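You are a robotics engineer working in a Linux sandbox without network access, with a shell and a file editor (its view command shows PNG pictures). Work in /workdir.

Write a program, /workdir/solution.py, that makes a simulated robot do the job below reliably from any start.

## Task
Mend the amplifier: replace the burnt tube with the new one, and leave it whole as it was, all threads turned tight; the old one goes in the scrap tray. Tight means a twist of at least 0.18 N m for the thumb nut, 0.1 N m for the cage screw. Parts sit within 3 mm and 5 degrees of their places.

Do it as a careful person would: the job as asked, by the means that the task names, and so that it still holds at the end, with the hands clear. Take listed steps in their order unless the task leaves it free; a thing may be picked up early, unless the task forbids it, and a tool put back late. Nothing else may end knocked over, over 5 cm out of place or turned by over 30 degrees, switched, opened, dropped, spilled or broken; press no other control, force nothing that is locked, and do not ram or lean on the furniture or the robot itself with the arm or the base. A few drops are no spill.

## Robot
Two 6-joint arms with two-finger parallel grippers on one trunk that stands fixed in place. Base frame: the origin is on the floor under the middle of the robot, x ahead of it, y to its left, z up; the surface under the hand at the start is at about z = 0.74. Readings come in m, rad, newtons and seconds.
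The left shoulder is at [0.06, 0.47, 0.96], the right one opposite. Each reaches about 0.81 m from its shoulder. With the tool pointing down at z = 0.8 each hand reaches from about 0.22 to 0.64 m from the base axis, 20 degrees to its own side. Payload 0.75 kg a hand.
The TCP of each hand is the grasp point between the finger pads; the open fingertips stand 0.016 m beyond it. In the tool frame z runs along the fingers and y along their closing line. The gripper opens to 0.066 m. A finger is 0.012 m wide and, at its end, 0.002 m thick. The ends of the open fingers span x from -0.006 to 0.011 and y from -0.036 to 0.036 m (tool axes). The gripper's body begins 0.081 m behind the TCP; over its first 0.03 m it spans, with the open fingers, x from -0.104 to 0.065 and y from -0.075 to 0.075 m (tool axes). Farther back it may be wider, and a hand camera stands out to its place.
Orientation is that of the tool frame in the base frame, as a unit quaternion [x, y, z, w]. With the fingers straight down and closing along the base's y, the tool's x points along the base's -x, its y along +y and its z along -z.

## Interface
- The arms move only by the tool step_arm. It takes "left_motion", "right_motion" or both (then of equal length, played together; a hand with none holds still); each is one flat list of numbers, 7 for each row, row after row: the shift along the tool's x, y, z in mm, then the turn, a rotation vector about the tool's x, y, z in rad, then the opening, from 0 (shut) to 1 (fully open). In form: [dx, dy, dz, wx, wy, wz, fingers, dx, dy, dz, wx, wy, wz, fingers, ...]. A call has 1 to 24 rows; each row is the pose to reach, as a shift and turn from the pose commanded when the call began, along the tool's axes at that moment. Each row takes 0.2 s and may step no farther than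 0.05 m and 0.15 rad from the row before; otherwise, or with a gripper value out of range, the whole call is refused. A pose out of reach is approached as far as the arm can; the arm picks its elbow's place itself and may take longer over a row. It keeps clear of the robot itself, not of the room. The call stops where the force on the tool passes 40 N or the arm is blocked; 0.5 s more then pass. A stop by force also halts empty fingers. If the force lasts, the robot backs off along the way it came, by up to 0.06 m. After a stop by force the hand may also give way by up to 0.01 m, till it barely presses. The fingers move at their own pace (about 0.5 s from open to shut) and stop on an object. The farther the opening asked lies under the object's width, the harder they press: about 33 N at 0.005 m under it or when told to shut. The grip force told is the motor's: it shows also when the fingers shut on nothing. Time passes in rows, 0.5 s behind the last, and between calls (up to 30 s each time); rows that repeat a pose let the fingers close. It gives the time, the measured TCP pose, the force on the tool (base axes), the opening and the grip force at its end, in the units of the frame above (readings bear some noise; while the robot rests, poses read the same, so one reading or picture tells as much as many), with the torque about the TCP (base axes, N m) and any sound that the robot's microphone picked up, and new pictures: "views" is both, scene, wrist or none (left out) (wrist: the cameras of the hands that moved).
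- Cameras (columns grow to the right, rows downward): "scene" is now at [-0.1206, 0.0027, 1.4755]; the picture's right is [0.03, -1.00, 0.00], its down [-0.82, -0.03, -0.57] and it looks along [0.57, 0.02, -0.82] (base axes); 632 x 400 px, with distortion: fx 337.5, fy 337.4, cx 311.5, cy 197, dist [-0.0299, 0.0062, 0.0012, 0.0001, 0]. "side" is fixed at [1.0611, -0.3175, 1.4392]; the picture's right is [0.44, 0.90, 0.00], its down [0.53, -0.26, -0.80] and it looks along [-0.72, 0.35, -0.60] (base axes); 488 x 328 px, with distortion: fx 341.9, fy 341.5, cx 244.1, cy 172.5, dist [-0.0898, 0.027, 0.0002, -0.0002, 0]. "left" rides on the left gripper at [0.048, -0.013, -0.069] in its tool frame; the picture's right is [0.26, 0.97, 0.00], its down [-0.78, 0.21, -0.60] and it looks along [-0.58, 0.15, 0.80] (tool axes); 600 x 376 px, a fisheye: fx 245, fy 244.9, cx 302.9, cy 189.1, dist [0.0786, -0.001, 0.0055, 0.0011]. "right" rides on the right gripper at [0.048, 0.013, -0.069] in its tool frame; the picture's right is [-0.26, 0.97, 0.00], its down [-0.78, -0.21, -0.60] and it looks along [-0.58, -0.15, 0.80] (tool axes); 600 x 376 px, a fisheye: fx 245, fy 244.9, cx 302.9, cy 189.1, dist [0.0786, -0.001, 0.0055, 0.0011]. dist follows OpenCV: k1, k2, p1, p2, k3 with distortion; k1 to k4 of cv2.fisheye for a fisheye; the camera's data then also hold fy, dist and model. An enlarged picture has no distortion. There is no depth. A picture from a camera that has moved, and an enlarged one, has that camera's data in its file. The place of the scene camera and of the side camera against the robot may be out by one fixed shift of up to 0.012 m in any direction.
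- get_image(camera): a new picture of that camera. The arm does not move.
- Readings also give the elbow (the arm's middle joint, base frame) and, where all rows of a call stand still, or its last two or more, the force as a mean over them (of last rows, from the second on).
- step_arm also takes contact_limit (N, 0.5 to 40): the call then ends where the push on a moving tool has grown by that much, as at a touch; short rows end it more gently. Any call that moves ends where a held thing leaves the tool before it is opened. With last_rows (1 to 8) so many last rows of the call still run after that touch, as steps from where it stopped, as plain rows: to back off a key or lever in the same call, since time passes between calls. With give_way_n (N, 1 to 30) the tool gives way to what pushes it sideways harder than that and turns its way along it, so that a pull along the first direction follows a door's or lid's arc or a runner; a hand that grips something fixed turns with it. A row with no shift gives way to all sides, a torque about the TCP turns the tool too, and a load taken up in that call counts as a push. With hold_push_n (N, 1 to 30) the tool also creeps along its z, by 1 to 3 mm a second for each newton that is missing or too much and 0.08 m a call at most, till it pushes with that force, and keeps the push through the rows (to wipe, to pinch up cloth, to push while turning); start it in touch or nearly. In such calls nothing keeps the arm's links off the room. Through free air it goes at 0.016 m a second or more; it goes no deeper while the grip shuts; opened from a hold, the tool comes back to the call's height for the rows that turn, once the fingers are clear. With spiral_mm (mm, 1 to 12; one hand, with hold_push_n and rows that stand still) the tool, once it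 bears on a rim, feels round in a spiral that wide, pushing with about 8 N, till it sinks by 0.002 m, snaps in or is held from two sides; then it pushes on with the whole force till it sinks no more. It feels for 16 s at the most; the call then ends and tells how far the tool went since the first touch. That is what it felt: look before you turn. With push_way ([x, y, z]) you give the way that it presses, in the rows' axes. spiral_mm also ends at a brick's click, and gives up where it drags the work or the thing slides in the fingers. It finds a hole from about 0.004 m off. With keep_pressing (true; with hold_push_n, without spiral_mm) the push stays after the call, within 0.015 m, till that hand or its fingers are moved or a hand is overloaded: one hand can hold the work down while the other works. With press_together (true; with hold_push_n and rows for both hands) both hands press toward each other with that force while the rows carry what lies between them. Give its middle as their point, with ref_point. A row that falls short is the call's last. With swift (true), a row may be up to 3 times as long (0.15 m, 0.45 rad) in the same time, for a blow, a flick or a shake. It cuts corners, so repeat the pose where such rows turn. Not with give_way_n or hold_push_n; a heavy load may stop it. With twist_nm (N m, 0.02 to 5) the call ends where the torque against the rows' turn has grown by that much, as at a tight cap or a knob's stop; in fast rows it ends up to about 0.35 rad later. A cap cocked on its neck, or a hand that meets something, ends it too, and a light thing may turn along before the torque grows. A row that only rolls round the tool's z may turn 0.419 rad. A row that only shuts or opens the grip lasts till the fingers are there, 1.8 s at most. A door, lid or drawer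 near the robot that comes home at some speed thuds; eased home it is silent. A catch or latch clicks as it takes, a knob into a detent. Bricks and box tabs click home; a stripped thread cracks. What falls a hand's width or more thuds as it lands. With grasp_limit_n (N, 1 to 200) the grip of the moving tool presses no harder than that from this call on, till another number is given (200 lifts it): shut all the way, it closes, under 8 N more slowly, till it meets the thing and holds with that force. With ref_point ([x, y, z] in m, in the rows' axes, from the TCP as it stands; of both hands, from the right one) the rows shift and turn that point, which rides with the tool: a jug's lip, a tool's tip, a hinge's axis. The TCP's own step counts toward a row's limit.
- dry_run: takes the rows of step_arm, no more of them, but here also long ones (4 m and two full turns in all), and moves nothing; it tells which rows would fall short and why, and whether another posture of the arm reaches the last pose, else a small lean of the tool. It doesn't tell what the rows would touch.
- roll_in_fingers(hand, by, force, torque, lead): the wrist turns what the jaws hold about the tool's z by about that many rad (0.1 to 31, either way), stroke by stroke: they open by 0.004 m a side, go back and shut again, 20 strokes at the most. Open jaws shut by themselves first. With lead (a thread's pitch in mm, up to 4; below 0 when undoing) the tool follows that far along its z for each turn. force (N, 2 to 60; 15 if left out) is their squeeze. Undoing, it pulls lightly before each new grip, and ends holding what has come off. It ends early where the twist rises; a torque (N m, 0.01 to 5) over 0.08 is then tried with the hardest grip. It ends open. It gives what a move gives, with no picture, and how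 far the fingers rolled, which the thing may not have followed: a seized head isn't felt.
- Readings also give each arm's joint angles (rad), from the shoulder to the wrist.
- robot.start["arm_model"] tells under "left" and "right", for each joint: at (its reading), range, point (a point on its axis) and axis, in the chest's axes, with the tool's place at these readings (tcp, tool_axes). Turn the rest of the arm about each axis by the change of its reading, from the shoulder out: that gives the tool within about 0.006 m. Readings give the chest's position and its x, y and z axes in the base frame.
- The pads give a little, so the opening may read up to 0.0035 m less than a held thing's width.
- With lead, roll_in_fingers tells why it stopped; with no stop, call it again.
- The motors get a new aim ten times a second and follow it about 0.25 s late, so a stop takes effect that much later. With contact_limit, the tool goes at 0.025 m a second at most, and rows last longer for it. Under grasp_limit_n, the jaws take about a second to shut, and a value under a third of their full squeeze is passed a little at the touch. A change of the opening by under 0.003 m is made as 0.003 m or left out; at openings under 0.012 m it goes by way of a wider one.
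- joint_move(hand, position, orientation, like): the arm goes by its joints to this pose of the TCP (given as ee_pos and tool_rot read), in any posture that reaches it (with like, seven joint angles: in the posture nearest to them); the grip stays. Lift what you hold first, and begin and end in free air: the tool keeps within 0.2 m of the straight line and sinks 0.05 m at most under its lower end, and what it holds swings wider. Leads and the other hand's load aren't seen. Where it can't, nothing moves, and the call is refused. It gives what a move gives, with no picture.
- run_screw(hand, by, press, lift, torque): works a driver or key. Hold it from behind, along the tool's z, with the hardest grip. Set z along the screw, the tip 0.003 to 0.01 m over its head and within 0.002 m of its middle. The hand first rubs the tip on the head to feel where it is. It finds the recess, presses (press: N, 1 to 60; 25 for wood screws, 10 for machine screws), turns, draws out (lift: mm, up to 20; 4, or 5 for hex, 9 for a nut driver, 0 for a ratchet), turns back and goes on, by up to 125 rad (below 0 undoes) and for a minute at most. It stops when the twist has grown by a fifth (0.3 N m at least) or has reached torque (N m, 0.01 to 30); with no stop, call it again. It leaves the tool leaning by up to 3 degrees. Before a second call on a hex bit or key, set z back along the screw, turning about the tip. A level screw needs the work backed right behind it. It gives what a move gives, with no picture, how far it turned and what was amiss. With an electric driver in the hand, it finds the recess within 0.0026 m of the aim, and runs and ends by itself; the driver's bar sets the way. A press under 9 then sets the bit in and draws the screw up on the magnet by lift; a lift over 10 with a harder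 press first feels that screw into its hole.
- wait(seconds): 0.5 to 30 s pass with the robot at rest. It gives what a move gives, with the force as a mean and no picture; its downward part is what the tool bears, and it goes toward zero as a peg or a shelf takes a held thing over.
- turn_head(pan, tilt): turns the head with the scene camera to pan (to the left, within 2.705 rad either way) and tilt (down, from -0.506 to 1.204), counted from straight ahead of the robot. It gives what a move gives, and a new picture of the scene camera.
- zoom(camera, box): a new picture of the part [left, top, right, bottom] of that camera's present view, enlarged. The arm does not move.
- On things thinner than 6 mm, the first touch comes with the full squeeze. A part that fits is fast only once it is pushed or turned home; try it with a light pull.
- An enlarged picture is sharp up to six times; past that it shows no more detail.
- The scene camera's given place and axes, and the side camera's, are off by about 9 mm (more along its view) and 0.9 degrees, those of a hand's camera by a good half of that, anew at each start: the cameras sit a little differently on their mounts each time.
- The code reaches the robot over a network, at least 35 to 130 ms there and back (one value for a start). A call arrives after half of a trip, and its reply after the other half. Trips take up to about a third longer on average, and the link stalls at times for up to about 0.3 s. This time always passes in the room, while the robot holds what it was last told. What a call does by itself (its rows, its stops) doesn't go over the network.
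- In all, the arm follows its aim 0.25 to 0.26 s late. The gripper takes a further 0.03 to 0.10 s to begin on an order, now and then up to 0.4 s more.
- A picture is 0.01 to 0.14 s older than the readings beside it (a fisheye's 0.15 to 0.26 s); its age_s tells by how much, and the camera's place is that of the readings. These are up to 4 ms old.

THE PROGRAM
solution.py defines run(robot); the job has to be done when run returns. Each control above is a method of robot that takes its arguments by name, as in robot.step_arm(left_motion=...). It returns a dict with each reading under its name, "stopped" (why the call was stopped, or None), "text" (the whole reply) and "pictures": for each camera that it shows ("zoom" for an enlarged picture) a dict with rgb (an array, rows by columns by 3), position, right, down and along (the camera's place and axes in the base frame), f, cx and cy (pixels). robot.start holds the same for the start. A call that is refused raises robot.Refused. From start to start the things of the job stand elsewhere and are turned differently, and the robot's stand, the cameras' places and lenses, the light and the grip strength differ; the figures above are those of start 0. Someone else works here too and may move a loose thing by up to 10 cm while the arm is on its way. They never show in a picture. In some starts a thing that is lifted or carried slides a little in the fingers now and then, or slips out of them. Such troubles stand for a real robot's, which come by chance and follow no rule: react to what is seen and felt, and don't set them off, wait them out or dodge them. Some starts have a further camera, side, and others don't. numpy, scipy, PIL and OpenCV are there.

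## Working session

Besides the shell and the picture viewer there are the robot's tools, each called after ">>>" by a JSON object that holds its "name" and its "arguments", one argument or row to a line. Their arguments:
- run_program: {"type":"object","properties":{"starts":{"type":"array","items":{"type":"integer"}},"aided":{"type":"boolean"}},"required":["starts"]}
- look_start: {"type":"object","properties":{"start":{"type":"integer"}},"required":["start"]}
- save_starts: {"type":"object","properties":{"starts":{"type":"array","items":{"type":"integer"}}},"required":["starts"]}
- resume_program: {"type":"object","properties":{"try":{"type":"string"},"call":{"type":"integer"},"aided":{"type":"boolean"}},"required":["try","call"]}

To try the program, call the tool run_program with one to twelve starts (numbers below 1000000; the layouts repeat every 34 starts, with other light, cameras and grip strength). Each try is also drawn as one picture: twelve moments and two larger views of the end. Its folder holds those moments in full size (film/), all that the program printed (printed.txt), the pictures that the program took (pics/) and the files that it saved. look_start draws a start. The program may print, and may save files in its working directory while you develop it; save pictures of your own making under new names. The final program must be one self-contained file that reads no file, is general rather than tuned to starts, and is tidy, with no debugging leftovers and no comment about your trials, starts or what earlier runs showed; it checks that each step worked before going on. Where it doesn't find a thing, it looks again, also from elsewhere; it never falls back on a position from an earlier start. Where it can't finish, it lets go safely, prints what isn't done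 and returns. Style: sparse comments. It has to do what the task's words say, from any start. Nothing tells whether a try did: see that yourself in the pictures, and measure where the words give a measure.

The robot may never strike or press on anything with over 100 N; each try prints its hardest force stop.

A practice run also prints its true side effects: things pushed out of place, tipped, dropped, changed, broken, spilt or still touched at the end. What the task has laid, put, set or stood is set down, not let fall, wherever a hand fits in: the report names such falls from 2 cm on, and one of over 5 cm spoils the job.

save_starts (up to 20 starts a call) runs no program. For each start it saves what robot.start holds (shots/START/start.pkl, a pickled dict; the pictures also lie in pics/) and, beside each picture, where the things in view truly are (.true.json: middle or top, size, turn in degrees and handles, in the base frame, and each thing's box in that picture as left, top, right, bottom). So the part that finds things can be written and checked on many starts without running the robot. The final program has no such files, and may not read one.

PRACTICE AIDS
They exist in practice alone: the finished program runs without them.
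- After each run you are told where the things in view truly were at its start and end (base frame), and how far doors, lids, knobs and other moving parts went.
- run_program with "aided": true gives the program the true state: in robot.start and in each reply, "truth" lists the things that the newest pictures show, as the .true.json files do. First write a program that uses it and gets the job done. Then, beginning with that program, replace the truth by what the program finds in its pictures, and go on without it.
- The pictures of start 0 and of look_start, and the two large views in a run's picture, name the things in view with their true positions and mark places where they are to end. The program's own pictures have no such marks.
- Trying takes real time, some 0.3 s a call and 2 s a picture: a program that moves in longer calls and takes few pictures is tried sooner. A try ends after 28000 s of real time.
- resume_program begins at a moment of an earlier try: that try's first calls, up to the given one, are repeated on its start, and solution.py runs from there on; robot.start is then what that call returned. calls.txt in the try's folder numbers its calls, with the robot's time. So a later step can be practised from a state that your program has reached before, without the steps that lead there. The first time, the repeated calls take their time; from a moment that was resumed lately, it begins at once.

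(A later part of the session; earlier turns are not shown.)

>>> {"name": "run_program", "arguments": {
  "starts": [68,69,83,72]
}}

```text
start 68: the program ran to its end; ended at 420 s after 304 calls; force stops 2, the hardest at 40 N; side effects: pa screw1 is still touched; picture: runs/025_start68/film.png
truly, at the start (base frame, m): tube retainer bar middle [0.409, 0.134, 0.879], turned -90.0 degrees; tube cage middle [0.409, 0.11, 0.873], turned -90.0 degrees; rectifier tube middle [0.409, 0.044, 0.838], turned -90.0 degrees; tube middle [0.409, 0.098, 0.842], turned -90.0 degrees; tube middle [0.317, -0.064, 0.755], turned 11.0 degrees; thumb nut middle [0.409, 0.134, 0.893], turned -90.0 degrees; cage screw middle [0.409, 0.218, 0.916], turned -90.0 degrees; cage screw middle [0.409, 0.002, 0.916], turned -90.0 degrees; burnt tube middle [0.409, 0.17, 0.842], turned -90.0 degrees; scrap top [0.47, -0.274, 0.744], turned -108.0 degrees; tube power amplifier middle [0.445, 0.11, 0.829], turned -90.0 degrees; cross screwdriver middle [0.497, -0.129, 0.755], turned -6.0 degrees; scrap tray middle [0.47, -0.274, 0.756], turned -108.0 degrees; leaflet middle [0.702, 0.244, 0.873], turned -76.0 degrees
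truly, at the end (base frame, m): tube retainer bar middle [0.409, 0.134, 0.879], turned -90.0 degrees; tube cage middle [0.409, 0.11, 0.873], turned -90.0 degrees; rectifier tube middle [0.409, 0.044, 0.838], turned -90.0 degrees; tube middle [0.409, 0.098, 0.842], turned -90.0 degrees; tube middle [0.317, -0.064, 0.755], turned 11.0 degrees; thumb nut middle [0.409, 0.134, 0.893], turned -90.0 degrees; cage screw middle [0.409, 0.218, 0.922], turned 29.0 degrees; cage screw middle [0.409, 0.002, 0.918], turned 163.0 degrees; burnt tube middle [0.409, 0.17, 0.842], turned -90.0 degrees; scrap top [0.47, -0.274, 0.744], turned -108.0 degrees; tube power amplifier middle [0.445, 0.11, 0.829], turned -90.0 degrees; cross screwdriver middle [0.497, -0.129, 0.755], turned -6.0 degrees; scrap tray middle [0.47, -0.274, 0.756], turned -108.0 degrees; leaflet middle [0.702, 0.244, 0.873], turned -76.0 degrees; medium diffuser block middle [0.58, -0.535, 0.778], turned 95.0 degrees
calibrate ok t=74 n=47 real=99
find_amp ok t=77 n=48 real=102
0.008688112219853661
undo_left_screw ok t=209 n=147 real=271
0.007687534358894688
undo_right_screw ok t=343 n=244 real=445
0.00866807665181435
FAILED Trouble('stopped in row 2 (left hand): the force on the tool passed its limit at 40 N (the readings are from after the stop)') t=420 n=304 ['do_right_screw:121', 'do_screw:131', 'do_up:87', 'take:41', 'push:235', 'drive:320']

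start 69: the program ran to its end; ended at 656 s after 493 calls; force stops 0; side effects: none; picture: runs/025_start69/film.png
truly, at the start (base frame, m): tube retainer bar middle [0.359, -0.016, 0.879], turned -90.0 degrees; tube cage middle [0.359, -0.04, 0.873], turned -90.0 degrees; rectifier tube middle [0.359, -0.106, 0.838], turned -90.0 degrees; tube middle [0.359, -0.052, 0.842], turned -90.0 degrees; tube middle [0.321, -0.388, 0.755], turned -48.0 degrees; thumb nut middle [0.359, -0.016, 0.893], turned -90.0 degrees; cage screw middle [0.359, 0.068, 0.916], turned -90.0 degrees; cage screw middle [0.359, -0.148, 0.916], turned -90.0 degrees; burnt tube middle [0.359, 0.02, 0.842], turned -90.0 degrees; scrap top [0.442, -0.354, 0.744], turned -88.0 degrees; tube power amplifier middle [0.395, -0.04, 0.829], turned -90.0 degrees; cross screwdriver middle [0.432, -0.232, 0.755], turned 10.0 degrees; scrap tray middle [0.442, -0.354, 0.756], turned -88.0 degrees
truly, at the end (base frame, m): tube retainer bar middle [0.359, -0.016, 0.879], turned -90.0 degrees; tube cage middle [0.359, -0.04, 0.873], turned -90.0 degrees; rectifier tube middle [0.359, -0.106, 0.838], turned -90.0 degrees; tube middle [0.359, -0.052, 0.842], turned -90.0 degrees; tube middle [0.321, -0.388, 0.755], turned -48.0 degrees; thumb nut middle [0.359, -0.016, 0.893], turned -90.0 degrees; cage screw middle [0.359, 0.068, 0.916], turned 19.0 degrees; burnt tube middle [0.359, 0.02, 0.842], turned -90.0 degrees; scrap top [0.442, -0.354, 0.744], turned -88.0 degrees; tube power amplifier middle [0.395, -0.04, 0.829], turned -90.0 degrees; leaflet middle [0.673, 0.041, 0.873], turned -99.0 degrees; scrap tray middle [0.442, -0.354, 0.756], turned -88.0 degrees; cross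 screwdriver middle [0.432, -0.232, 0.755], turned 10.0 degrees
calibrate ok t=74 n=46 real=101
find_amp ok t=77 n=47 real=103
0.007649481459179874
undo_left_screw ok t=214 n=144 real=284
0.007781520513301721
undo_right_screw ok t=350 n=244 real=446
0.008143843148247343
0.00249209726624966
do_right_screw ok t=501 n=373 real=657
0.007363593105780053
0.0019061309125663062
do_left_screw ok t=656 n=493 real=855

start 83: the program ran to its end; ended at 252 s after 179 calls; force stops 0; side effects: none; picture: runs/025_start83/film.png
truly, at the start (base frame, m): tube retainer bar middle [0.459, 0.134, 0.879], turned -90.0 degrees; tube cage middle [0.459, 0.11, 0.873], turned -90.0 degrees; rectifier tube middle [0.459, 0.044, 0.838], turned -90.0 degrees; tube middle [0.459, 0.098, 0.842], turned -90.0 degrees; tube middle [0.34, -0.2, 0.789], turned -90.0 degrees; thumb nut middle [0.459, 0.134, 0.893], turned -90.0 degrees; cage screw middle [0.459, 0.218, 0.916], turned -90.0 degrees; burnt tube middle [0.459, 0.17, 0.842], turned -90.0 degrees; scrap top [0.525, -0.256, 0.744], turned -147.0 degrees; tube power amplifier middle [0.495, 0.11, 0.829], turned -90.0 degrees; cross screwdriver middle [0.516, -0.078, 0.755], turned -6.0 degrees
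truly, at the end (base frame, m): tube retainer bar middle [0.459, 0.134, 0.879], turned -90.0 degrees; tube cage middle [0.459, 0.11, 0.873], turned -90.0 degrees; rectifier tube middle [0.459, 0.044, 0.838], turned -90.0 degrees; tube middle [0.459, 0.098, 0.842], turned -90.0 degrees; tube middle [0.34, -0.2, 0.789], turned -90.0 degrees; thumb nut middle [0.459, 0.134, 0.893], turned -90.0 degrees; cage screw middle [0.459, 0.218, 0.922], turned 30.0 degrees; cage screw middle [0.459, 0.002, 0.916], turned -90.0 degrees; burnt tube middle [0.459, 0.17, 0.842], turned -90.0 degrees; scrap top [0.525, -0.256, 0.744], turned -147.0 degrees; tube power amplifier middle [0.495, 0.11, 0.829], turned -90.0 degrees; cross screwdriver middle [0.516, -0.078, 0.755], turned -6.0 degrees; leaflet middle [0.753, 0.018, 0.873], turned -96.0 degrees; scrap tray middle [0.525, -0.256, 0.756], turned -147.0 degrees
calibrate ok t=78 n=47 real=101
find_amp ok t=81 n=48 real=104
0.0077067044356486925
undo_left_screw ok t=213 n=141 real=278
FAILED Trouble('the fingers shut to 0 mm on a part of 11 mm') t=252 n=179 ['undo_right_screw:115', 'undo_screw:107', 'undo:71', 'take:57']

start 72: the program ran to its end; ended at 608 s after 450 calls; force stops 0; side effects: none; picture: runs/025_start72/film.png
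truly, at the start (base frame, m): tube retainer bar middle [0.336, 0.172, 0.879], turned -45.0 degrees; tube cage middle [0.353, 0.155, 0.873], turned -45.0 degrees; rectifier tube middle [0.4, 0.108, 0.838], turned -45.0 degrees; tube middle [0.361, 0.146, 0.842], turned -45.0 degrees; tube middle [0.339, 0.005, 0.755], turned 88.0 degrees; thumb nut middle [0.336, 0.172, 0.893], turned -45.0 degrees; cage screw middle [0.276, 0.231, 0.916], turned -45.0 degrees; cage screw middle [0.429, 0.078, 0.916], turned -45.0 degrees; burnt tube middle [0.31, 0.197, 0.842], turned -45.0 degrees; scrap top [0.609, -0.059, 0.744], turned -55.0 degrees; tube power amplifier middle [0.378, 0.18, 0.829], turned -45.0 degrees; leaflet middle [0.655, 0.282, 0.873], turned -35.0 degrees; cross screwdriver middle [0.525, 0.034, 0.755], turned 48.0 degrees; scrap tray middle [0.609, -0.059, 0.756], turned -55.0 degrees
truly, at the end (base frame, m): tube retainer bar middle [0.336, 0.172, 0.879], turned -45.0 degrees; tube cage middle [0.353, 0.155, 0.873], turned -45.0 degrees; rectifier tube middle [0.399, 0.108, 0.838], turned -45.0 degrees; tube middle [0.361, 0.146, 0.842], turned -45.0 degrees; tube middle [0.339, 0.005, 0.755], turned 88.0 degrees; thumb nut middle [0.336, 0.172, 0.893], turned -45.0 degrees; cage screw middle [0.276, 0.231, 0.916], turned 42.0 degrees; cage screw middle [0.429, 0.078, 0.916], turned 17.0 degrees; burnt tube middle [0.31, 0.197, 0.842], turned -45.0 degrees; scrap top [0.609, -0.059, 0.744], turned -55.0 degrees; tube power amplifier middle [0.378, 0.18, 0.829], turned -45.0 degrees; cross screwdriver middle [0.525, 0.034, 0.755], turned 48.0 degrees; leaflet middle [0.655, 0.282, 0.873], turned -35.0 degrees
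calibrate ok t=76 n=47 real=102
find_amp ok t=79 n=48 real=105
0.008624601214474503
undo_left_screw ok t=208 n=141 real=271
0.00919512279782897
undo_right_screw ok t=351 n=250 real=452
0.00932830885661362
0.0037138553212644476
do_right_screw ok t=494 n=364 real=653
0.00849948167619563
FAILED Trouble('the fingers shut to 0 mm on a part of 11 mm') t=608 n=450 ['do_left_screw:118', 'do_screw:131', 'do_up:90', '<genexpr>:90', 'twist:78', 'take:57']
```

```bash
cd /workdir; cut -c1-170 runs/025_start69/log.txt | sed -n '52,105p' | sed 's/ F=\[.*\]//'; echo; tail -22 runs/025_start68/log.txt | cut -c1-190
```

```text
38 51.7 get_image look<calibrate 
39 51.7 get_image look<calibrate 
40 54.6 l calibrate n=11 tip=[ 239.4  401.5 1066.3] tilt=[32.2  5.2] q6=-1.418 bend=2.10 w=65.9 sq=0 
40 54.6 r calibrate n=11 tip=[ 239.8 -194.3 1076.8] tilt=[ 32.  -10.6] q6=0.684 bend=1.55 w=65.9 sq=0 
41 54.6 get_image look<calibrate 
42 54.6 get_image look<calibrate 
43 59.0 l calibrate n=18 tip=[ 453.1  324.8 1056. ] tilt=[-21.5 -21.7] q6=-2.334 bend=0.84 w=65.9 sq=0 
43 59.0 r calibrate n=18 tip=[ 423.9 -164.9 1056.4] tilt=[-21.5  21.7] q6=-0.698 bend=0.68 w=65.9 sq=0 
44 59.0 get_image look<calibrate 
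45 59.0 get_image look<calibrate 
46 74.3 wait  
# ===== find_amp
# fit0 cage_shape v=4 at [360.6 -40.5 917.7] moved [ 1.6 -0.5 -2.3] [0.  0.  0.7] merit 0.55
# fit1 cage_shape v=6 at [358.5 -39.2 917.7] moved [-0.5  0.8 -2.3] [ 0.  0. -0.] merit 0.59
47 76.7 wait  
# ===== undo_left_screw
48 79.3 r go<travel<rest n=10 tip=[ 300.9 -378.2 1044. ] tilt=[0.  0.2] q6=-0.188 bend=1.72 w=65.9 sq=0 
49 80.3 l set_grip<thread_of<undo_screw n=1 tip=[ 456.1  322.9 1055.6] tilt=[-21.1 -23. ] q6=-2.338 bend=0.83 w=40.0 sq=0 
50 83.7 l go<travel<look_round n=14 tip=[360.6  67.2 944.9] tilt=[ 0.  -0.1] q6=-2.101 bend=0.93 w=40.0 sq=0 
51 83.7 zoom zoom<look_round<thread_of 
52 85.7 l roll<look_round<thread_of n=7 tip=[359.9  67.4 943. ] tilt=[ 0. -0.] q6=-0.001 bend=0.93 w=40.0 sq=0 
53 85.7 zoom zoom<look_round<thread_of 
54 87.8 l roll<look_round<thread_of n=7 tip=[359.8  67.3 941.9] tilt=[0. 0.] q6=2.096 bend=0.93 w=40.0 sq=0 
55 87.8 zoom zoom<look_round<thread_of 
# fit2 screw_shape v=1 at [359.3  66.2 917.7] moved [-1.  -1.3  0. ] [0. 0. 0.] merit 0.66
# fit3 screw_shape v=1 at [360.9  67.2 917.7] moved [ 0.7 -0.3  0. ] [0. 0. 0.] merit 0.75
# fit4 screw_shape v=1 at [359.4  67.8 917.7] moved [-0.9  0.3  0. ] [0. 0. 0.] merit 0.73
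# fit5 screw_shape v=1 at [359.8  66.4 919.3] moved [-0.  -0.7  0. ] [0. 0. 0.] merit 0.67
# fit6 screw_shape v=1 at [360.5  67.5 919.3] moved [0.6 0.5 0. ] [0. 0. 0.] merit 0.77
# fit7 screw_shape v=1 at [359.2  67.2 919.3] moved [-0.7  0.2  0. ] [0. 0. 0.] merit 0.74
56 88.9 l set_grip<feel_seat<thread_of n=1 tip=[359.7  67.6 941.6] tilt=[0.  0.1] q6=2.096 bend=0.93 w=18.9 sq=0 
57 89.9 l go<feel_seat<thread_of n=2 tip=[359.9  67.8 929.3] tilt=[-0.  -0.1] q6=2.095 bend=0.97 w=18.9 sq=0 
58 90.7 l steer<settle<feel_seat n=1 tip=[360.6  67.3 926.2] tilt=[ 0.3 -0.2] q6=2.095 bend=0.98 w=18.9 sq=0 
59 91.4 l steer<settle<feel_seat n=1 tip=[359.9  68.1 926.2] tilt=[ 0.1 -0. ] q6=2.096 bend=0.98 w=18.9 sq=0 
60 92.2 l steer<sink<feel_seat n=1 tip=[360.5  67.3 926.3] tilt=[ 0.2 -0.2] q6=2.096 bend=0.98 w=18.9 sq=0 
61 93.0 l steer<sink<feel_seat n=1 tip=[359.8  67.5 924.2] tilt=[-0.2 -0.1] q6=2.094 bend=0.98 w=18.9 sq=0 
62 93.8 l steer<sink<feel_seat n=1 tip=[360.2  67.5 921.7] tilt=[-0.1 -0.1] q6=2.094 bend=0.98 w=18.9 sq=0 
63 94.5 l steer<sink<feel_seat n=1 tip=[359.5  67.6 919.7] tilt=[-0.   0.2] q6=2.094 bend=0.99 w=18.9 sq=0 
64 95.3 l steer<sink<feel_seat n=1 tip=[360.   67.3 918. ] tilt=[0.1 0. ] q6=2.093 bend=0.99 w=19.2 sq=0 
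65 96.1 l steer<sink<feel_seat n=1 tip=[360.1  67.3 918. ] tilt=[-0.  -0.1] q6=2.091 bend=0.99 w=19.2 sq=1 
66 96.8 l steer<sink<feel_seat n=1 tip=[360.1  67.3 918. ] tilt=[ 0.1 -0.2] q6=2.091 bend=1.00 w=19.6 sq=2 
67 97.6 l steer<sink<feel_seat n=1 tip=[360.3  67.2 918.1] tilt=[ 0.3 -0.3] q6=2.095 bend=1.00 w=19.6 sq=2 
68 98.6 l steer<take<undo n=2 tip=[358.6  69.  918.1] tilt=[-0.1  0.2] q6=2.100 bend=1.00 w=18.9 sq=0 
69 99.4 l steer<take<undo n=1 tip=[359.7  68.3 920.3] tilt=[-0.1 -0.1] q6=2.098 bend=0.99 w=18.9 sq=0 
70 102.5 l roll<take<undo n=13 tip=[361.8  67.  923.7] tilt=[ 0.3 -0.3] q6=-2.884 bend=0.98 w=18.9 sq=0 
71 103.5 l steer<take<undo n=1 tip=[358.8  67.1 920.2] tilt=[-0.2 -0.3] q6=-2.911 bend=0.99 w=18.9 sq=0 
72 104.3 l steer<take<undo n=1 tip=[359.   66.6 919.7] tilt=[ 0.1 -0.3] q6=-2.901 bend=1.00 w=18.9 sq=0 
73 105.1 l steer<take<undo n=1 tip=[358.8  67.1 917.9] tilt=[ 0.  -0.2] q6=-2.901 bend=1.00 w=18.9 sq=0 
74 105.8 l steer<take<undo n=1 tip=[359.   67.6 918.1] tilt=[ 0.2 -0. ] q6=-2.896 bend=1.00 w=18.9 sq=0 
75 106.6 l steer<take<undo n=1 tip=[359.5  68.7 918.3] tilt=[-0.2 -0.1] q6=-2.901 bend=1.00 w=18.9 sq=0 
76 107.4 l steer<take<undo n=1 tip=[360.4  67.3 920.1] tilt=[ 0.2 -0.2] q6=-2.901 bend=0.99 w=18.9 sq=0 
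77 108.2 l steer<take<undo n=1 tip=[359.6  66.3 920.3] tilt=[ 0.2 -0.4] q6=-2.901 bend=0.99 w=18.9 sq=0 
78 109.0 l steer<take<undo n=1 tip=[358.5  67.  918.2] tilt=[ 0.1 -0.2] q6=-2.900 bend=1.00 w=18.9 sq=0 
79 109.8 l steer<take<undo n=1 tip=[358.8  68.  918.1] tilt=[-0.1 -0.1] q6=-2.900 bend=1.00 w=18.9 sq=0 

283 391.0 l set_grip<take<do_up n=1 tip=[407.8   3.6 923.6] tilt=[ 2.  -2.7] q6=2.905 bend=0.35 w=9.5 sq=33 F=[ 20.7 -26.3   2.8] stops so far: 1, the hardest at 40 N
284 391.8 l push<turn<do_up n=1 tip=[407.9   3.6 923.6] tilt=[ 2.1 -2.8] q6=2.905 bend=0.36 w=9.5 sq=33 F=[ 19.5 -26.8   3.8] stops so far: 1, the hardest at 40 N
285 396.5 l roll<turn<do_up n=15 tip=[407.5   3.1 924.6] tilt=[ 2.  -2.9] q6=-2.887 bend=0.36 w=9.1 sq=33 F=[ 2.4 -3.6 -1.8] stops so far: 1, the hardest at 40 N
286 397.5 l push<take<do_up n=2 tip=[407.5   3.2 924.7] tilt=[ 1.9 -2.9] q6=-2.892 bend=0.35 w=9.1 sq=34 F=[ -7.5   9.4 -12.3] stops so far: 1, the hardest at 40 N
287 398.5 l set_grip<take<do_up n=1 tip=[408.2   2.  931.1] tilt=[ 2.4 -3.6] q6=-2.890 bend=0.35 w=19.0 sq=0 F=[ 17.4 -23.3   2.5] stops so far: 1, the hardest at 40 N
288 402.4 l roll<take<do_up n=15 tip=[408.2   2.3 933.6] tilt=[ 2.5 -3.7] q6=2.896 bend=0.35 w=19.0 sq=0 F=[ 15.5 -21.9   3.6] stops so far: 1, the hardest at 40 N
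289 403.1 l steer<take<do_up n=1 tip=[409.    1.6 945.9] tilt=[ 3.1 -4.3] q6=2.904 bend=0.31 w=19.0 sq=0 F=[-16.2  21.8  -5.2] stops so far: 1, the hardest at 40 N
290 404.1 l steer<take<do_up n=2 tip=[408.    3.2 927. ] tilt=[ 2.1 -2.8] q6=2.901 bend=0.33 w=19.0 sq=0 F=[ 2.5 -2.7  5.8] stops so far: 1, the hardest at 40 N
291 405.1 l steer<take<do_up n=2 tip=[408.2   2.3 928. ] tilt=[ 2.2 -3. ] q6=2.897 bend=0.33 w=19.0 sq=0 F=[-3.3  6.8 -7.1] stops so far: 1, the hardest at 40 N
292 405.9 l steer<take<do_up n=1 tip=[407.7   1.5 922.4] tilt=[ 2. -3.] q6=2.898 bend=0.35 w=19.0 sq=0 F=[ 18.5 -24.1   3.6] stops so far: 1, the hardest at 40 N
293 406.6 l steer<take<do_up n=1 tip=[408.6   1.3 930.1] tilt=[ 2.3 -3.3] q6=2.899 bend=0.32 w=19.0 sq=0 F=[ 15.4 -22.6   2.6] stops so far: 1, the hardest at 40 N
294 407.4 l steer<take<do_up n=1 tip=[409.1   2.5 930.3] tilt=[ 2.4 -3.1] q6=2.900 bend=0.32 w=19.0 sq=0 F=[-4.8  6.  -6.7] stops so far: 1, the hardest at 40 N
295 408.3 l steer<take<do_up n=1 tip=[409.3   1.8 940. ] tilt=[ 2.7 -3.7] q6=2.900 bend=0.29 w=19.0 sq=0 F=[-13.5  19.5  -5.3] stops so far: 1, the hardest at 40 N
296 409.4 l steer<take<do_up n=2 tip=[407.9   2.4 927.9] tilt=[ 2.1 -2.9] q6=2.901 bend=0.33 w=19.0 sq=0 F=[ 1.  -0.3  3.7] stops so far: 1, the hardest at 40 N
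297 410.4 l steer<take<do_up n=2 tip=[406.6   2.8 922.3] tilt=[ 1.8 -2.6] q6=2.903 bend=0.35 w=19.0 sq=0 F=[ 12.6 -17.1   0.6] stops so far: 1, the hardest at 40 N
298 411.3 l steer<take<do_up n=1 tip=[408.3   1.7 924.2] tilt=[ 2.2 -2.9] q6=2.902 bend=0.34 w=19.0 sq=0 F=[-0.4 -0.7 -5.4] stops so far: 1, the hardest at 40 N
299 412.2 l steer<take<do_up n=1 tip=[408.    1.9 924.3] tilt=[ 2.  -3.1] q6=2.901 bend=0.34 w=19.0 sq=0 F=[ 19.1 -26.8   3.4] stops so far: 1, the hardest at 40 N
300 413.0 l steer<take<do_up n=1 tip=[407.2   3.  923. ] tilt=[ 1.8 -2.8] q6=2.896 bend=0.35 w=19.0 sq=0 F=[ 20.2 -28.9   4.1] stops so far: 1, the hardest at 40 N
301 414.0 l set_grip<take<do_up n=1 tip=[407.9   3.5 923.2] tilt=[ 1.9 -2.7] q6=2.896 bend=0.35 w=9.5 sq=33 F=[ 15.6 -19.6  -0.3] stops so far: 1, the hardest at 40 N
302 414.7 l push<turn<do_up n=1 tip=[408.    3.4 923.2] tilt=[ 1.9 -2.8] q6=2.896 bend=0.35 w=9.5 sq=33 F=[ 18.  -25.2   2.3] stops so far: 1, the hardest at 40 N
303 418.7 l roll<turn<do_up n=15 tip=[408.    2.6 924.1] tilt=[ 1.9 -2.8] q6=-2.886 bend=0.34 w=9.1 sq=33 F=[ 6.2 -7.3  0.1] stops so far: 1, the hardest at 40 N
304 420.1 l push<take<do_up n=2 tip=[408.2   2.5 923.9] tilt=[ 1.9 -2.8] q6=-2.887 bend=0.33 w=9.1 sq=33 F=[  9.5 -13.3   5.4] stops so far: 2, the hardest at 40 N | stopped in row 2 (left h
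```

```bash
cd /workdir; wc -l src/*.py dev/*.py; cat src/a_geom.py
```

```text
  255 src/a_geom.py
  341 src/b_arm.py
   76 src/c_calib.py
  121 src/d_fit.py
   56 src/d_parts.py
   95 src/e_find.py
   92 src/f_thread.py
  133 src/g_job.py
   15 dev/aimchk.py
   35 dev/ba.py
  102 dev/base.py
   35 dev/design.py
   59 dev/drv.py
  102 dev/env.py
   26 dev/fit.py
   18 dev/fric.py
   17 dev/fric2.py
   24 dev/lag.py
   13 dev/lay.py
   23 dev/m1.py
    8 dev/p1.py
   43 dev/sfm.py
    7 dev/t_cal.py
 1696 total
"""Swap the burnt tube of a caged amplifier with two light arms and their cameras."""
from functools import cached_property

import cv2
import numpy as np
from scipy import ndimage
from scipy.optimize import least_squares
from scipy.spatial.transform import Rotation

MM = 0.001
X, Y, Z = np.eye(3)
DOWN = np.diag([-1.0, 1.0, -1.0])


class Trouble(Exception):
    """A step that did not work."""


class Lost(Trouble):
    """A held thing is no longer in the fingers."""


# ---------------------------------------------------------------- geometry

def rot(v):
    return cv2.Rodrigues(np.asarray(v, float))[0]


def rotvec(R):
    return Rotation.from_matrix(R).as_rotvec()


def frame(R=np.eye(3), p=(0, 0, 0)):
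    M = np.eye(4)
    M[:3, :3], M[:3, 3] = R, p
    return M


def shift(x, y, z):
    return frame(p=(x, y, z))


def inv(M):
    return frame(M[:3, :3].T, -M[:3, :3].T @ M[:3, 3])


def apply(M, points):
    return np.asarray(points, float) @ M[:3, :3].T + M[:3, 3]


def unit(v):
    v = np.asarray(v, float)
    return v / (np.linalg.norm(v, axis=-1, keepdims=True) + 1e-12)


def norm(v):
    return np.linalg.norm(v, axis=-1)


def wrap(angle, period=2 * np.pi):
    return (angle + period / 2) % period - period / 2


def square_up(R):
    u, _, vt = np.linalg.svd(R)
    return u @ vt


def moved(M, step):
    return frame(M[:3, :3], M[:3, 3] + step)


def nudged(M, twist):
    """M shifted by twist[:3] and turned about its own origin by twist[3:], in base axes."""
    return frame(rot(twist[3:]) @ M[:3, :3], M[:3, 3] + twist[:3])


def gap(A, B):
    """The twist that takes A to B."""
    return np.r_[B[:3, 3] - A[:3, 3], rotvec(B[:3, :3] @ A[:3, :3].T)]


def about(point, turn):
    R = rot(turn)
    return frame(R, point - R @ point)


def swing(a, b):
    """The shortest rotation vector that takes direction a to direction b."""
    a, b = unit(a), unit(b)
    c = np.cross(a, b)
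    return unit(c) * np.arctan2(norm(c), a @ b)


def heading(v):
    return np.arctan2(v[1], v[0])


def level(angle):
    return np.array([np.cos(angle), np.sin(angle), 0.0])


def flat_pose(x, y, z, yaw):
    return frame(rot(Z * yaw), (x, y, z))


def down(yaw=0.0, lean=(0, 0, 0)):
    return rot(lean) @ rot(Z * yaw) @ DOWN


def meet(origins, directions):
    """The point nearest to a set of rays."""
    A = np.eye(3) - directions[:, :, None] * directions[:, None, :]
    return np.linalg.solve(A.sum(0) + 1e-9 * np.eye(3), np.einsum('nij,nj->i', A, origins))


# ---------------------------------------------------------------- the hand's shape

OPEN = 0.066
TIP = 0.0162
TIPS = Z * TIP


def finger_section(z, opening):
    """The bounds in x and |y| of a wedge-shaped finger at a tool z."""
    up = TIP - z
    return (-0.0019 - 0.42 * up, 0.0082 + 0.25 * up + 0.3 * np.maximum(up - 0.05, 0),
            opening / 2 + 0.08 * up, opening / 2 + 0.002 + 0.48 * up)


def in_fingers(points, opening, margin=0.6 * MM):
    x, y, z = np.moveaxis(points, -1, 0)
    back, front, inner, outer = finger_section(z, opening)
    return ((z < TIP + margin) & (x > back - margin) & (x < front + margin)
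            & (np.abs(y) > inner - margin) & (np.abs(y) < outer + margin))


def hand_points(opening):
    """Points on the fingers, the camera and the gripper's body, in tool axes."""
    points = []
    for z in np.r_[np.arange(TIP, -0.03, -0.005), np.arange(-0.036, -0.081, -0.011)]:
        back, front, inner, outer = finger_section(z, opening)
        points += [(x, s * y, z) for x in np.linspace(back, front, 5) for y in (inner, (inner + outer) / 2, outer) for s in (1, -1)]
    points += [(x, y, z) for x in np.linspace(-0.104, 0.065, 14) for y in np.linspace(-0.075, 0.075, 13) for z in (-0.081, -0.111)]
    points += [(0.048 + 0.8 * d, y, -0.069 + 0.6 * d) for d in (-0.02, 0, 0.02) for y in np.linspace(-0.033, 0.033, 7)]
    return np.array(points)


def box(pose, size, middle):
    """A box whose size and middle are given in mm in the axes of a pose."""
    return pose @ shift(*np.multiply(middle, MM)), np.multiply(size, MM / 2)


def clearance(points, boxes):
    nearest = 1.0
    for pose, half in boxes:
        out = np.abs(apply(inv(pose), points)) - half
        nearest = min(nearest, (norm(out.clip(0)) + out.max(1).clip(None, 0)).min())
    return nearest


# ---------------------------------------------------------------- pictures

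class View:
    """A picture with its lens; the owner turns the told camera pose into the true one."""

    def __init__(self, picture, owner=None):
        self.rgb = picture['rgb']
        self.size = np.array(self.rgb.shape[1::-1])
        self.focal = np.array([picture['f'], picture.get('fy', picture['f'])])
        self.centre = np.array([picture['cx'], picture['cy']])
        self.model, self.dist = picture.get('model'), picture.get('dist')
        axes = np.array([picture['right'], picture['down'], picture['along']]).T
        self.told = frame(square_up(axes), picture['position'])
        self.owner = owner
        if owner:
            self.joints, self.opening = owner.q.copy(), owner.width
        self.grey = cv2.cvtColor(self.rgb, cv2.COLOR_RGB2GRAY).astype(np.float32)
        self.cache = {}
        self.update()

    def update(self):
        self.pose = self.owner.camera_pose(self) if self.owner else self.told
        self.eye = self.pose[:3, 3]
        self.tool = self.owner.pose_at(self.joints) if self.owner else None

    def hides(self, points):
        """Which points the camera's own fingers stand in front of."""
        if self.tool is None:
            return np.zeros(len(points), bool)
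        eye, points = apply(inv(self.tool), self.eye), apply(inv(self.tool), points)
        way = points - eye
        share = np.minimum(np.linspace(0.03, 0.16, 44) / norm(way)[:, None], 0.99)
        return in_fingers(eye + way[:, None] * share[..., None], self.opening).any(1)

    @cached_property
    def fingers(self):
        """A mask of the pixels that show the camera's own fingers."""
        width, height = self.size
        if self.tool is None:
            return np.zeros((height, width), np.uint8)
        uv = np.stack(np.meshgrid(np.arange(3, width, 6), np.arange(3, height, 6)), -1)
        mask = self.hides(self.eye + self.rays(uv).reshape(-1, 3)).reshape(uv.shape[:2]).astype(np.uint8)
        return cv2.resize(cv2.dilate(mask, np.ones((3, 3))), (width, height), interpolation=cv2.INTER_NEAREST)

    def lens(self, P):
        k = self.dist
        if self.model == 'fisheye':
            r = np.hypot(P[..., 0], P[..., 1]) + 1e-12
            t = np.arctan2(r, P[..., 2])
            xy = P[..., :2] * (t * np.polyval([*k[::-1], 1], t * t) / r)[..., None]
        else:
            xy = P[..., :2] / np.maximum(P[..., 2:], 1e-4)
            if self.model == 'radial':
                x, y = xy[..., 0], xy[..., 1]
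                r2 = np.minimum(x * x + y * y, 2.5)
                s = 1 + r2 * (k[0] + r2 * (k[1] + r2 * k[4]))
                xy = np.stack([x * s + 2 * k[2] * x * y + k[3] * (r2 + 2 * x * x),
                               y * s + k[2] * (r2 + 2 * y * y) + 2 * k[3] * x * y], -1)
        return xy * self.focal + self.centre

    def bearings(self, uv):
        uv = np.asarray(uv, float)
        xy = (uv - self.centre) / self.focal
        if self.model == 'fisheye':
            t = np.linspace(0, 1.7, 600)
            t = np.interp(norm(xy), t * np.polyval([*self.dist[::-1], 1], t * t), t)[..., None]
            return np.concatenate([unit(xy) * np.sin(t), np.cos(t)], -1)
        P = np.concatenate([xy, np.ones_like(xy[..., :1])], -1)
        for _ in range(8 if self.model else 0):
            P[..., :2] += (uv - self.lens(P)) / self.focal
        return unit(P)

    def project(self, points):
        return self.lens((np.asarray(points, float) - self.eye) @ self.pose[:3, :3])

    def rays(self, uv):
        return self.bearings(uv) @ self.pose[:3, :3].T

    def on_plane(self, uv, z):
        d = self.rays(uv)
        return self.eye + d * ((z - self.eye[2]) / d[..., 2:])

    def inside(self, uv, margin=2):
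        ok = np.all((uv >= margin) & (uv <= self.size - 1 - margin), axis=-1)
        if self.model == 'fisheye':
            ok &= norm(uv - self.centre) < 0.49 * self.size[0] - margin
        return ok

    def sample(self, image, uv):
        flat = np.asarray(uv, np.float32).reshape(-1, 2)
        count = len(flat)
        flat = np.concatenate([flat, np.zeros((-count % 512 + 512, 2), np.float32)]).reshape(-1, 512, 2)
        out = cv2.remap(image, flat, None, cv2.INTER_LINEAR, borderMode=cv2.BORDER_REPLICATE)
        return out.reshape(-1, *image.shape[2:])[:count].reshape(*np.shape(uv)[:-1], *image.shape[2:])
```

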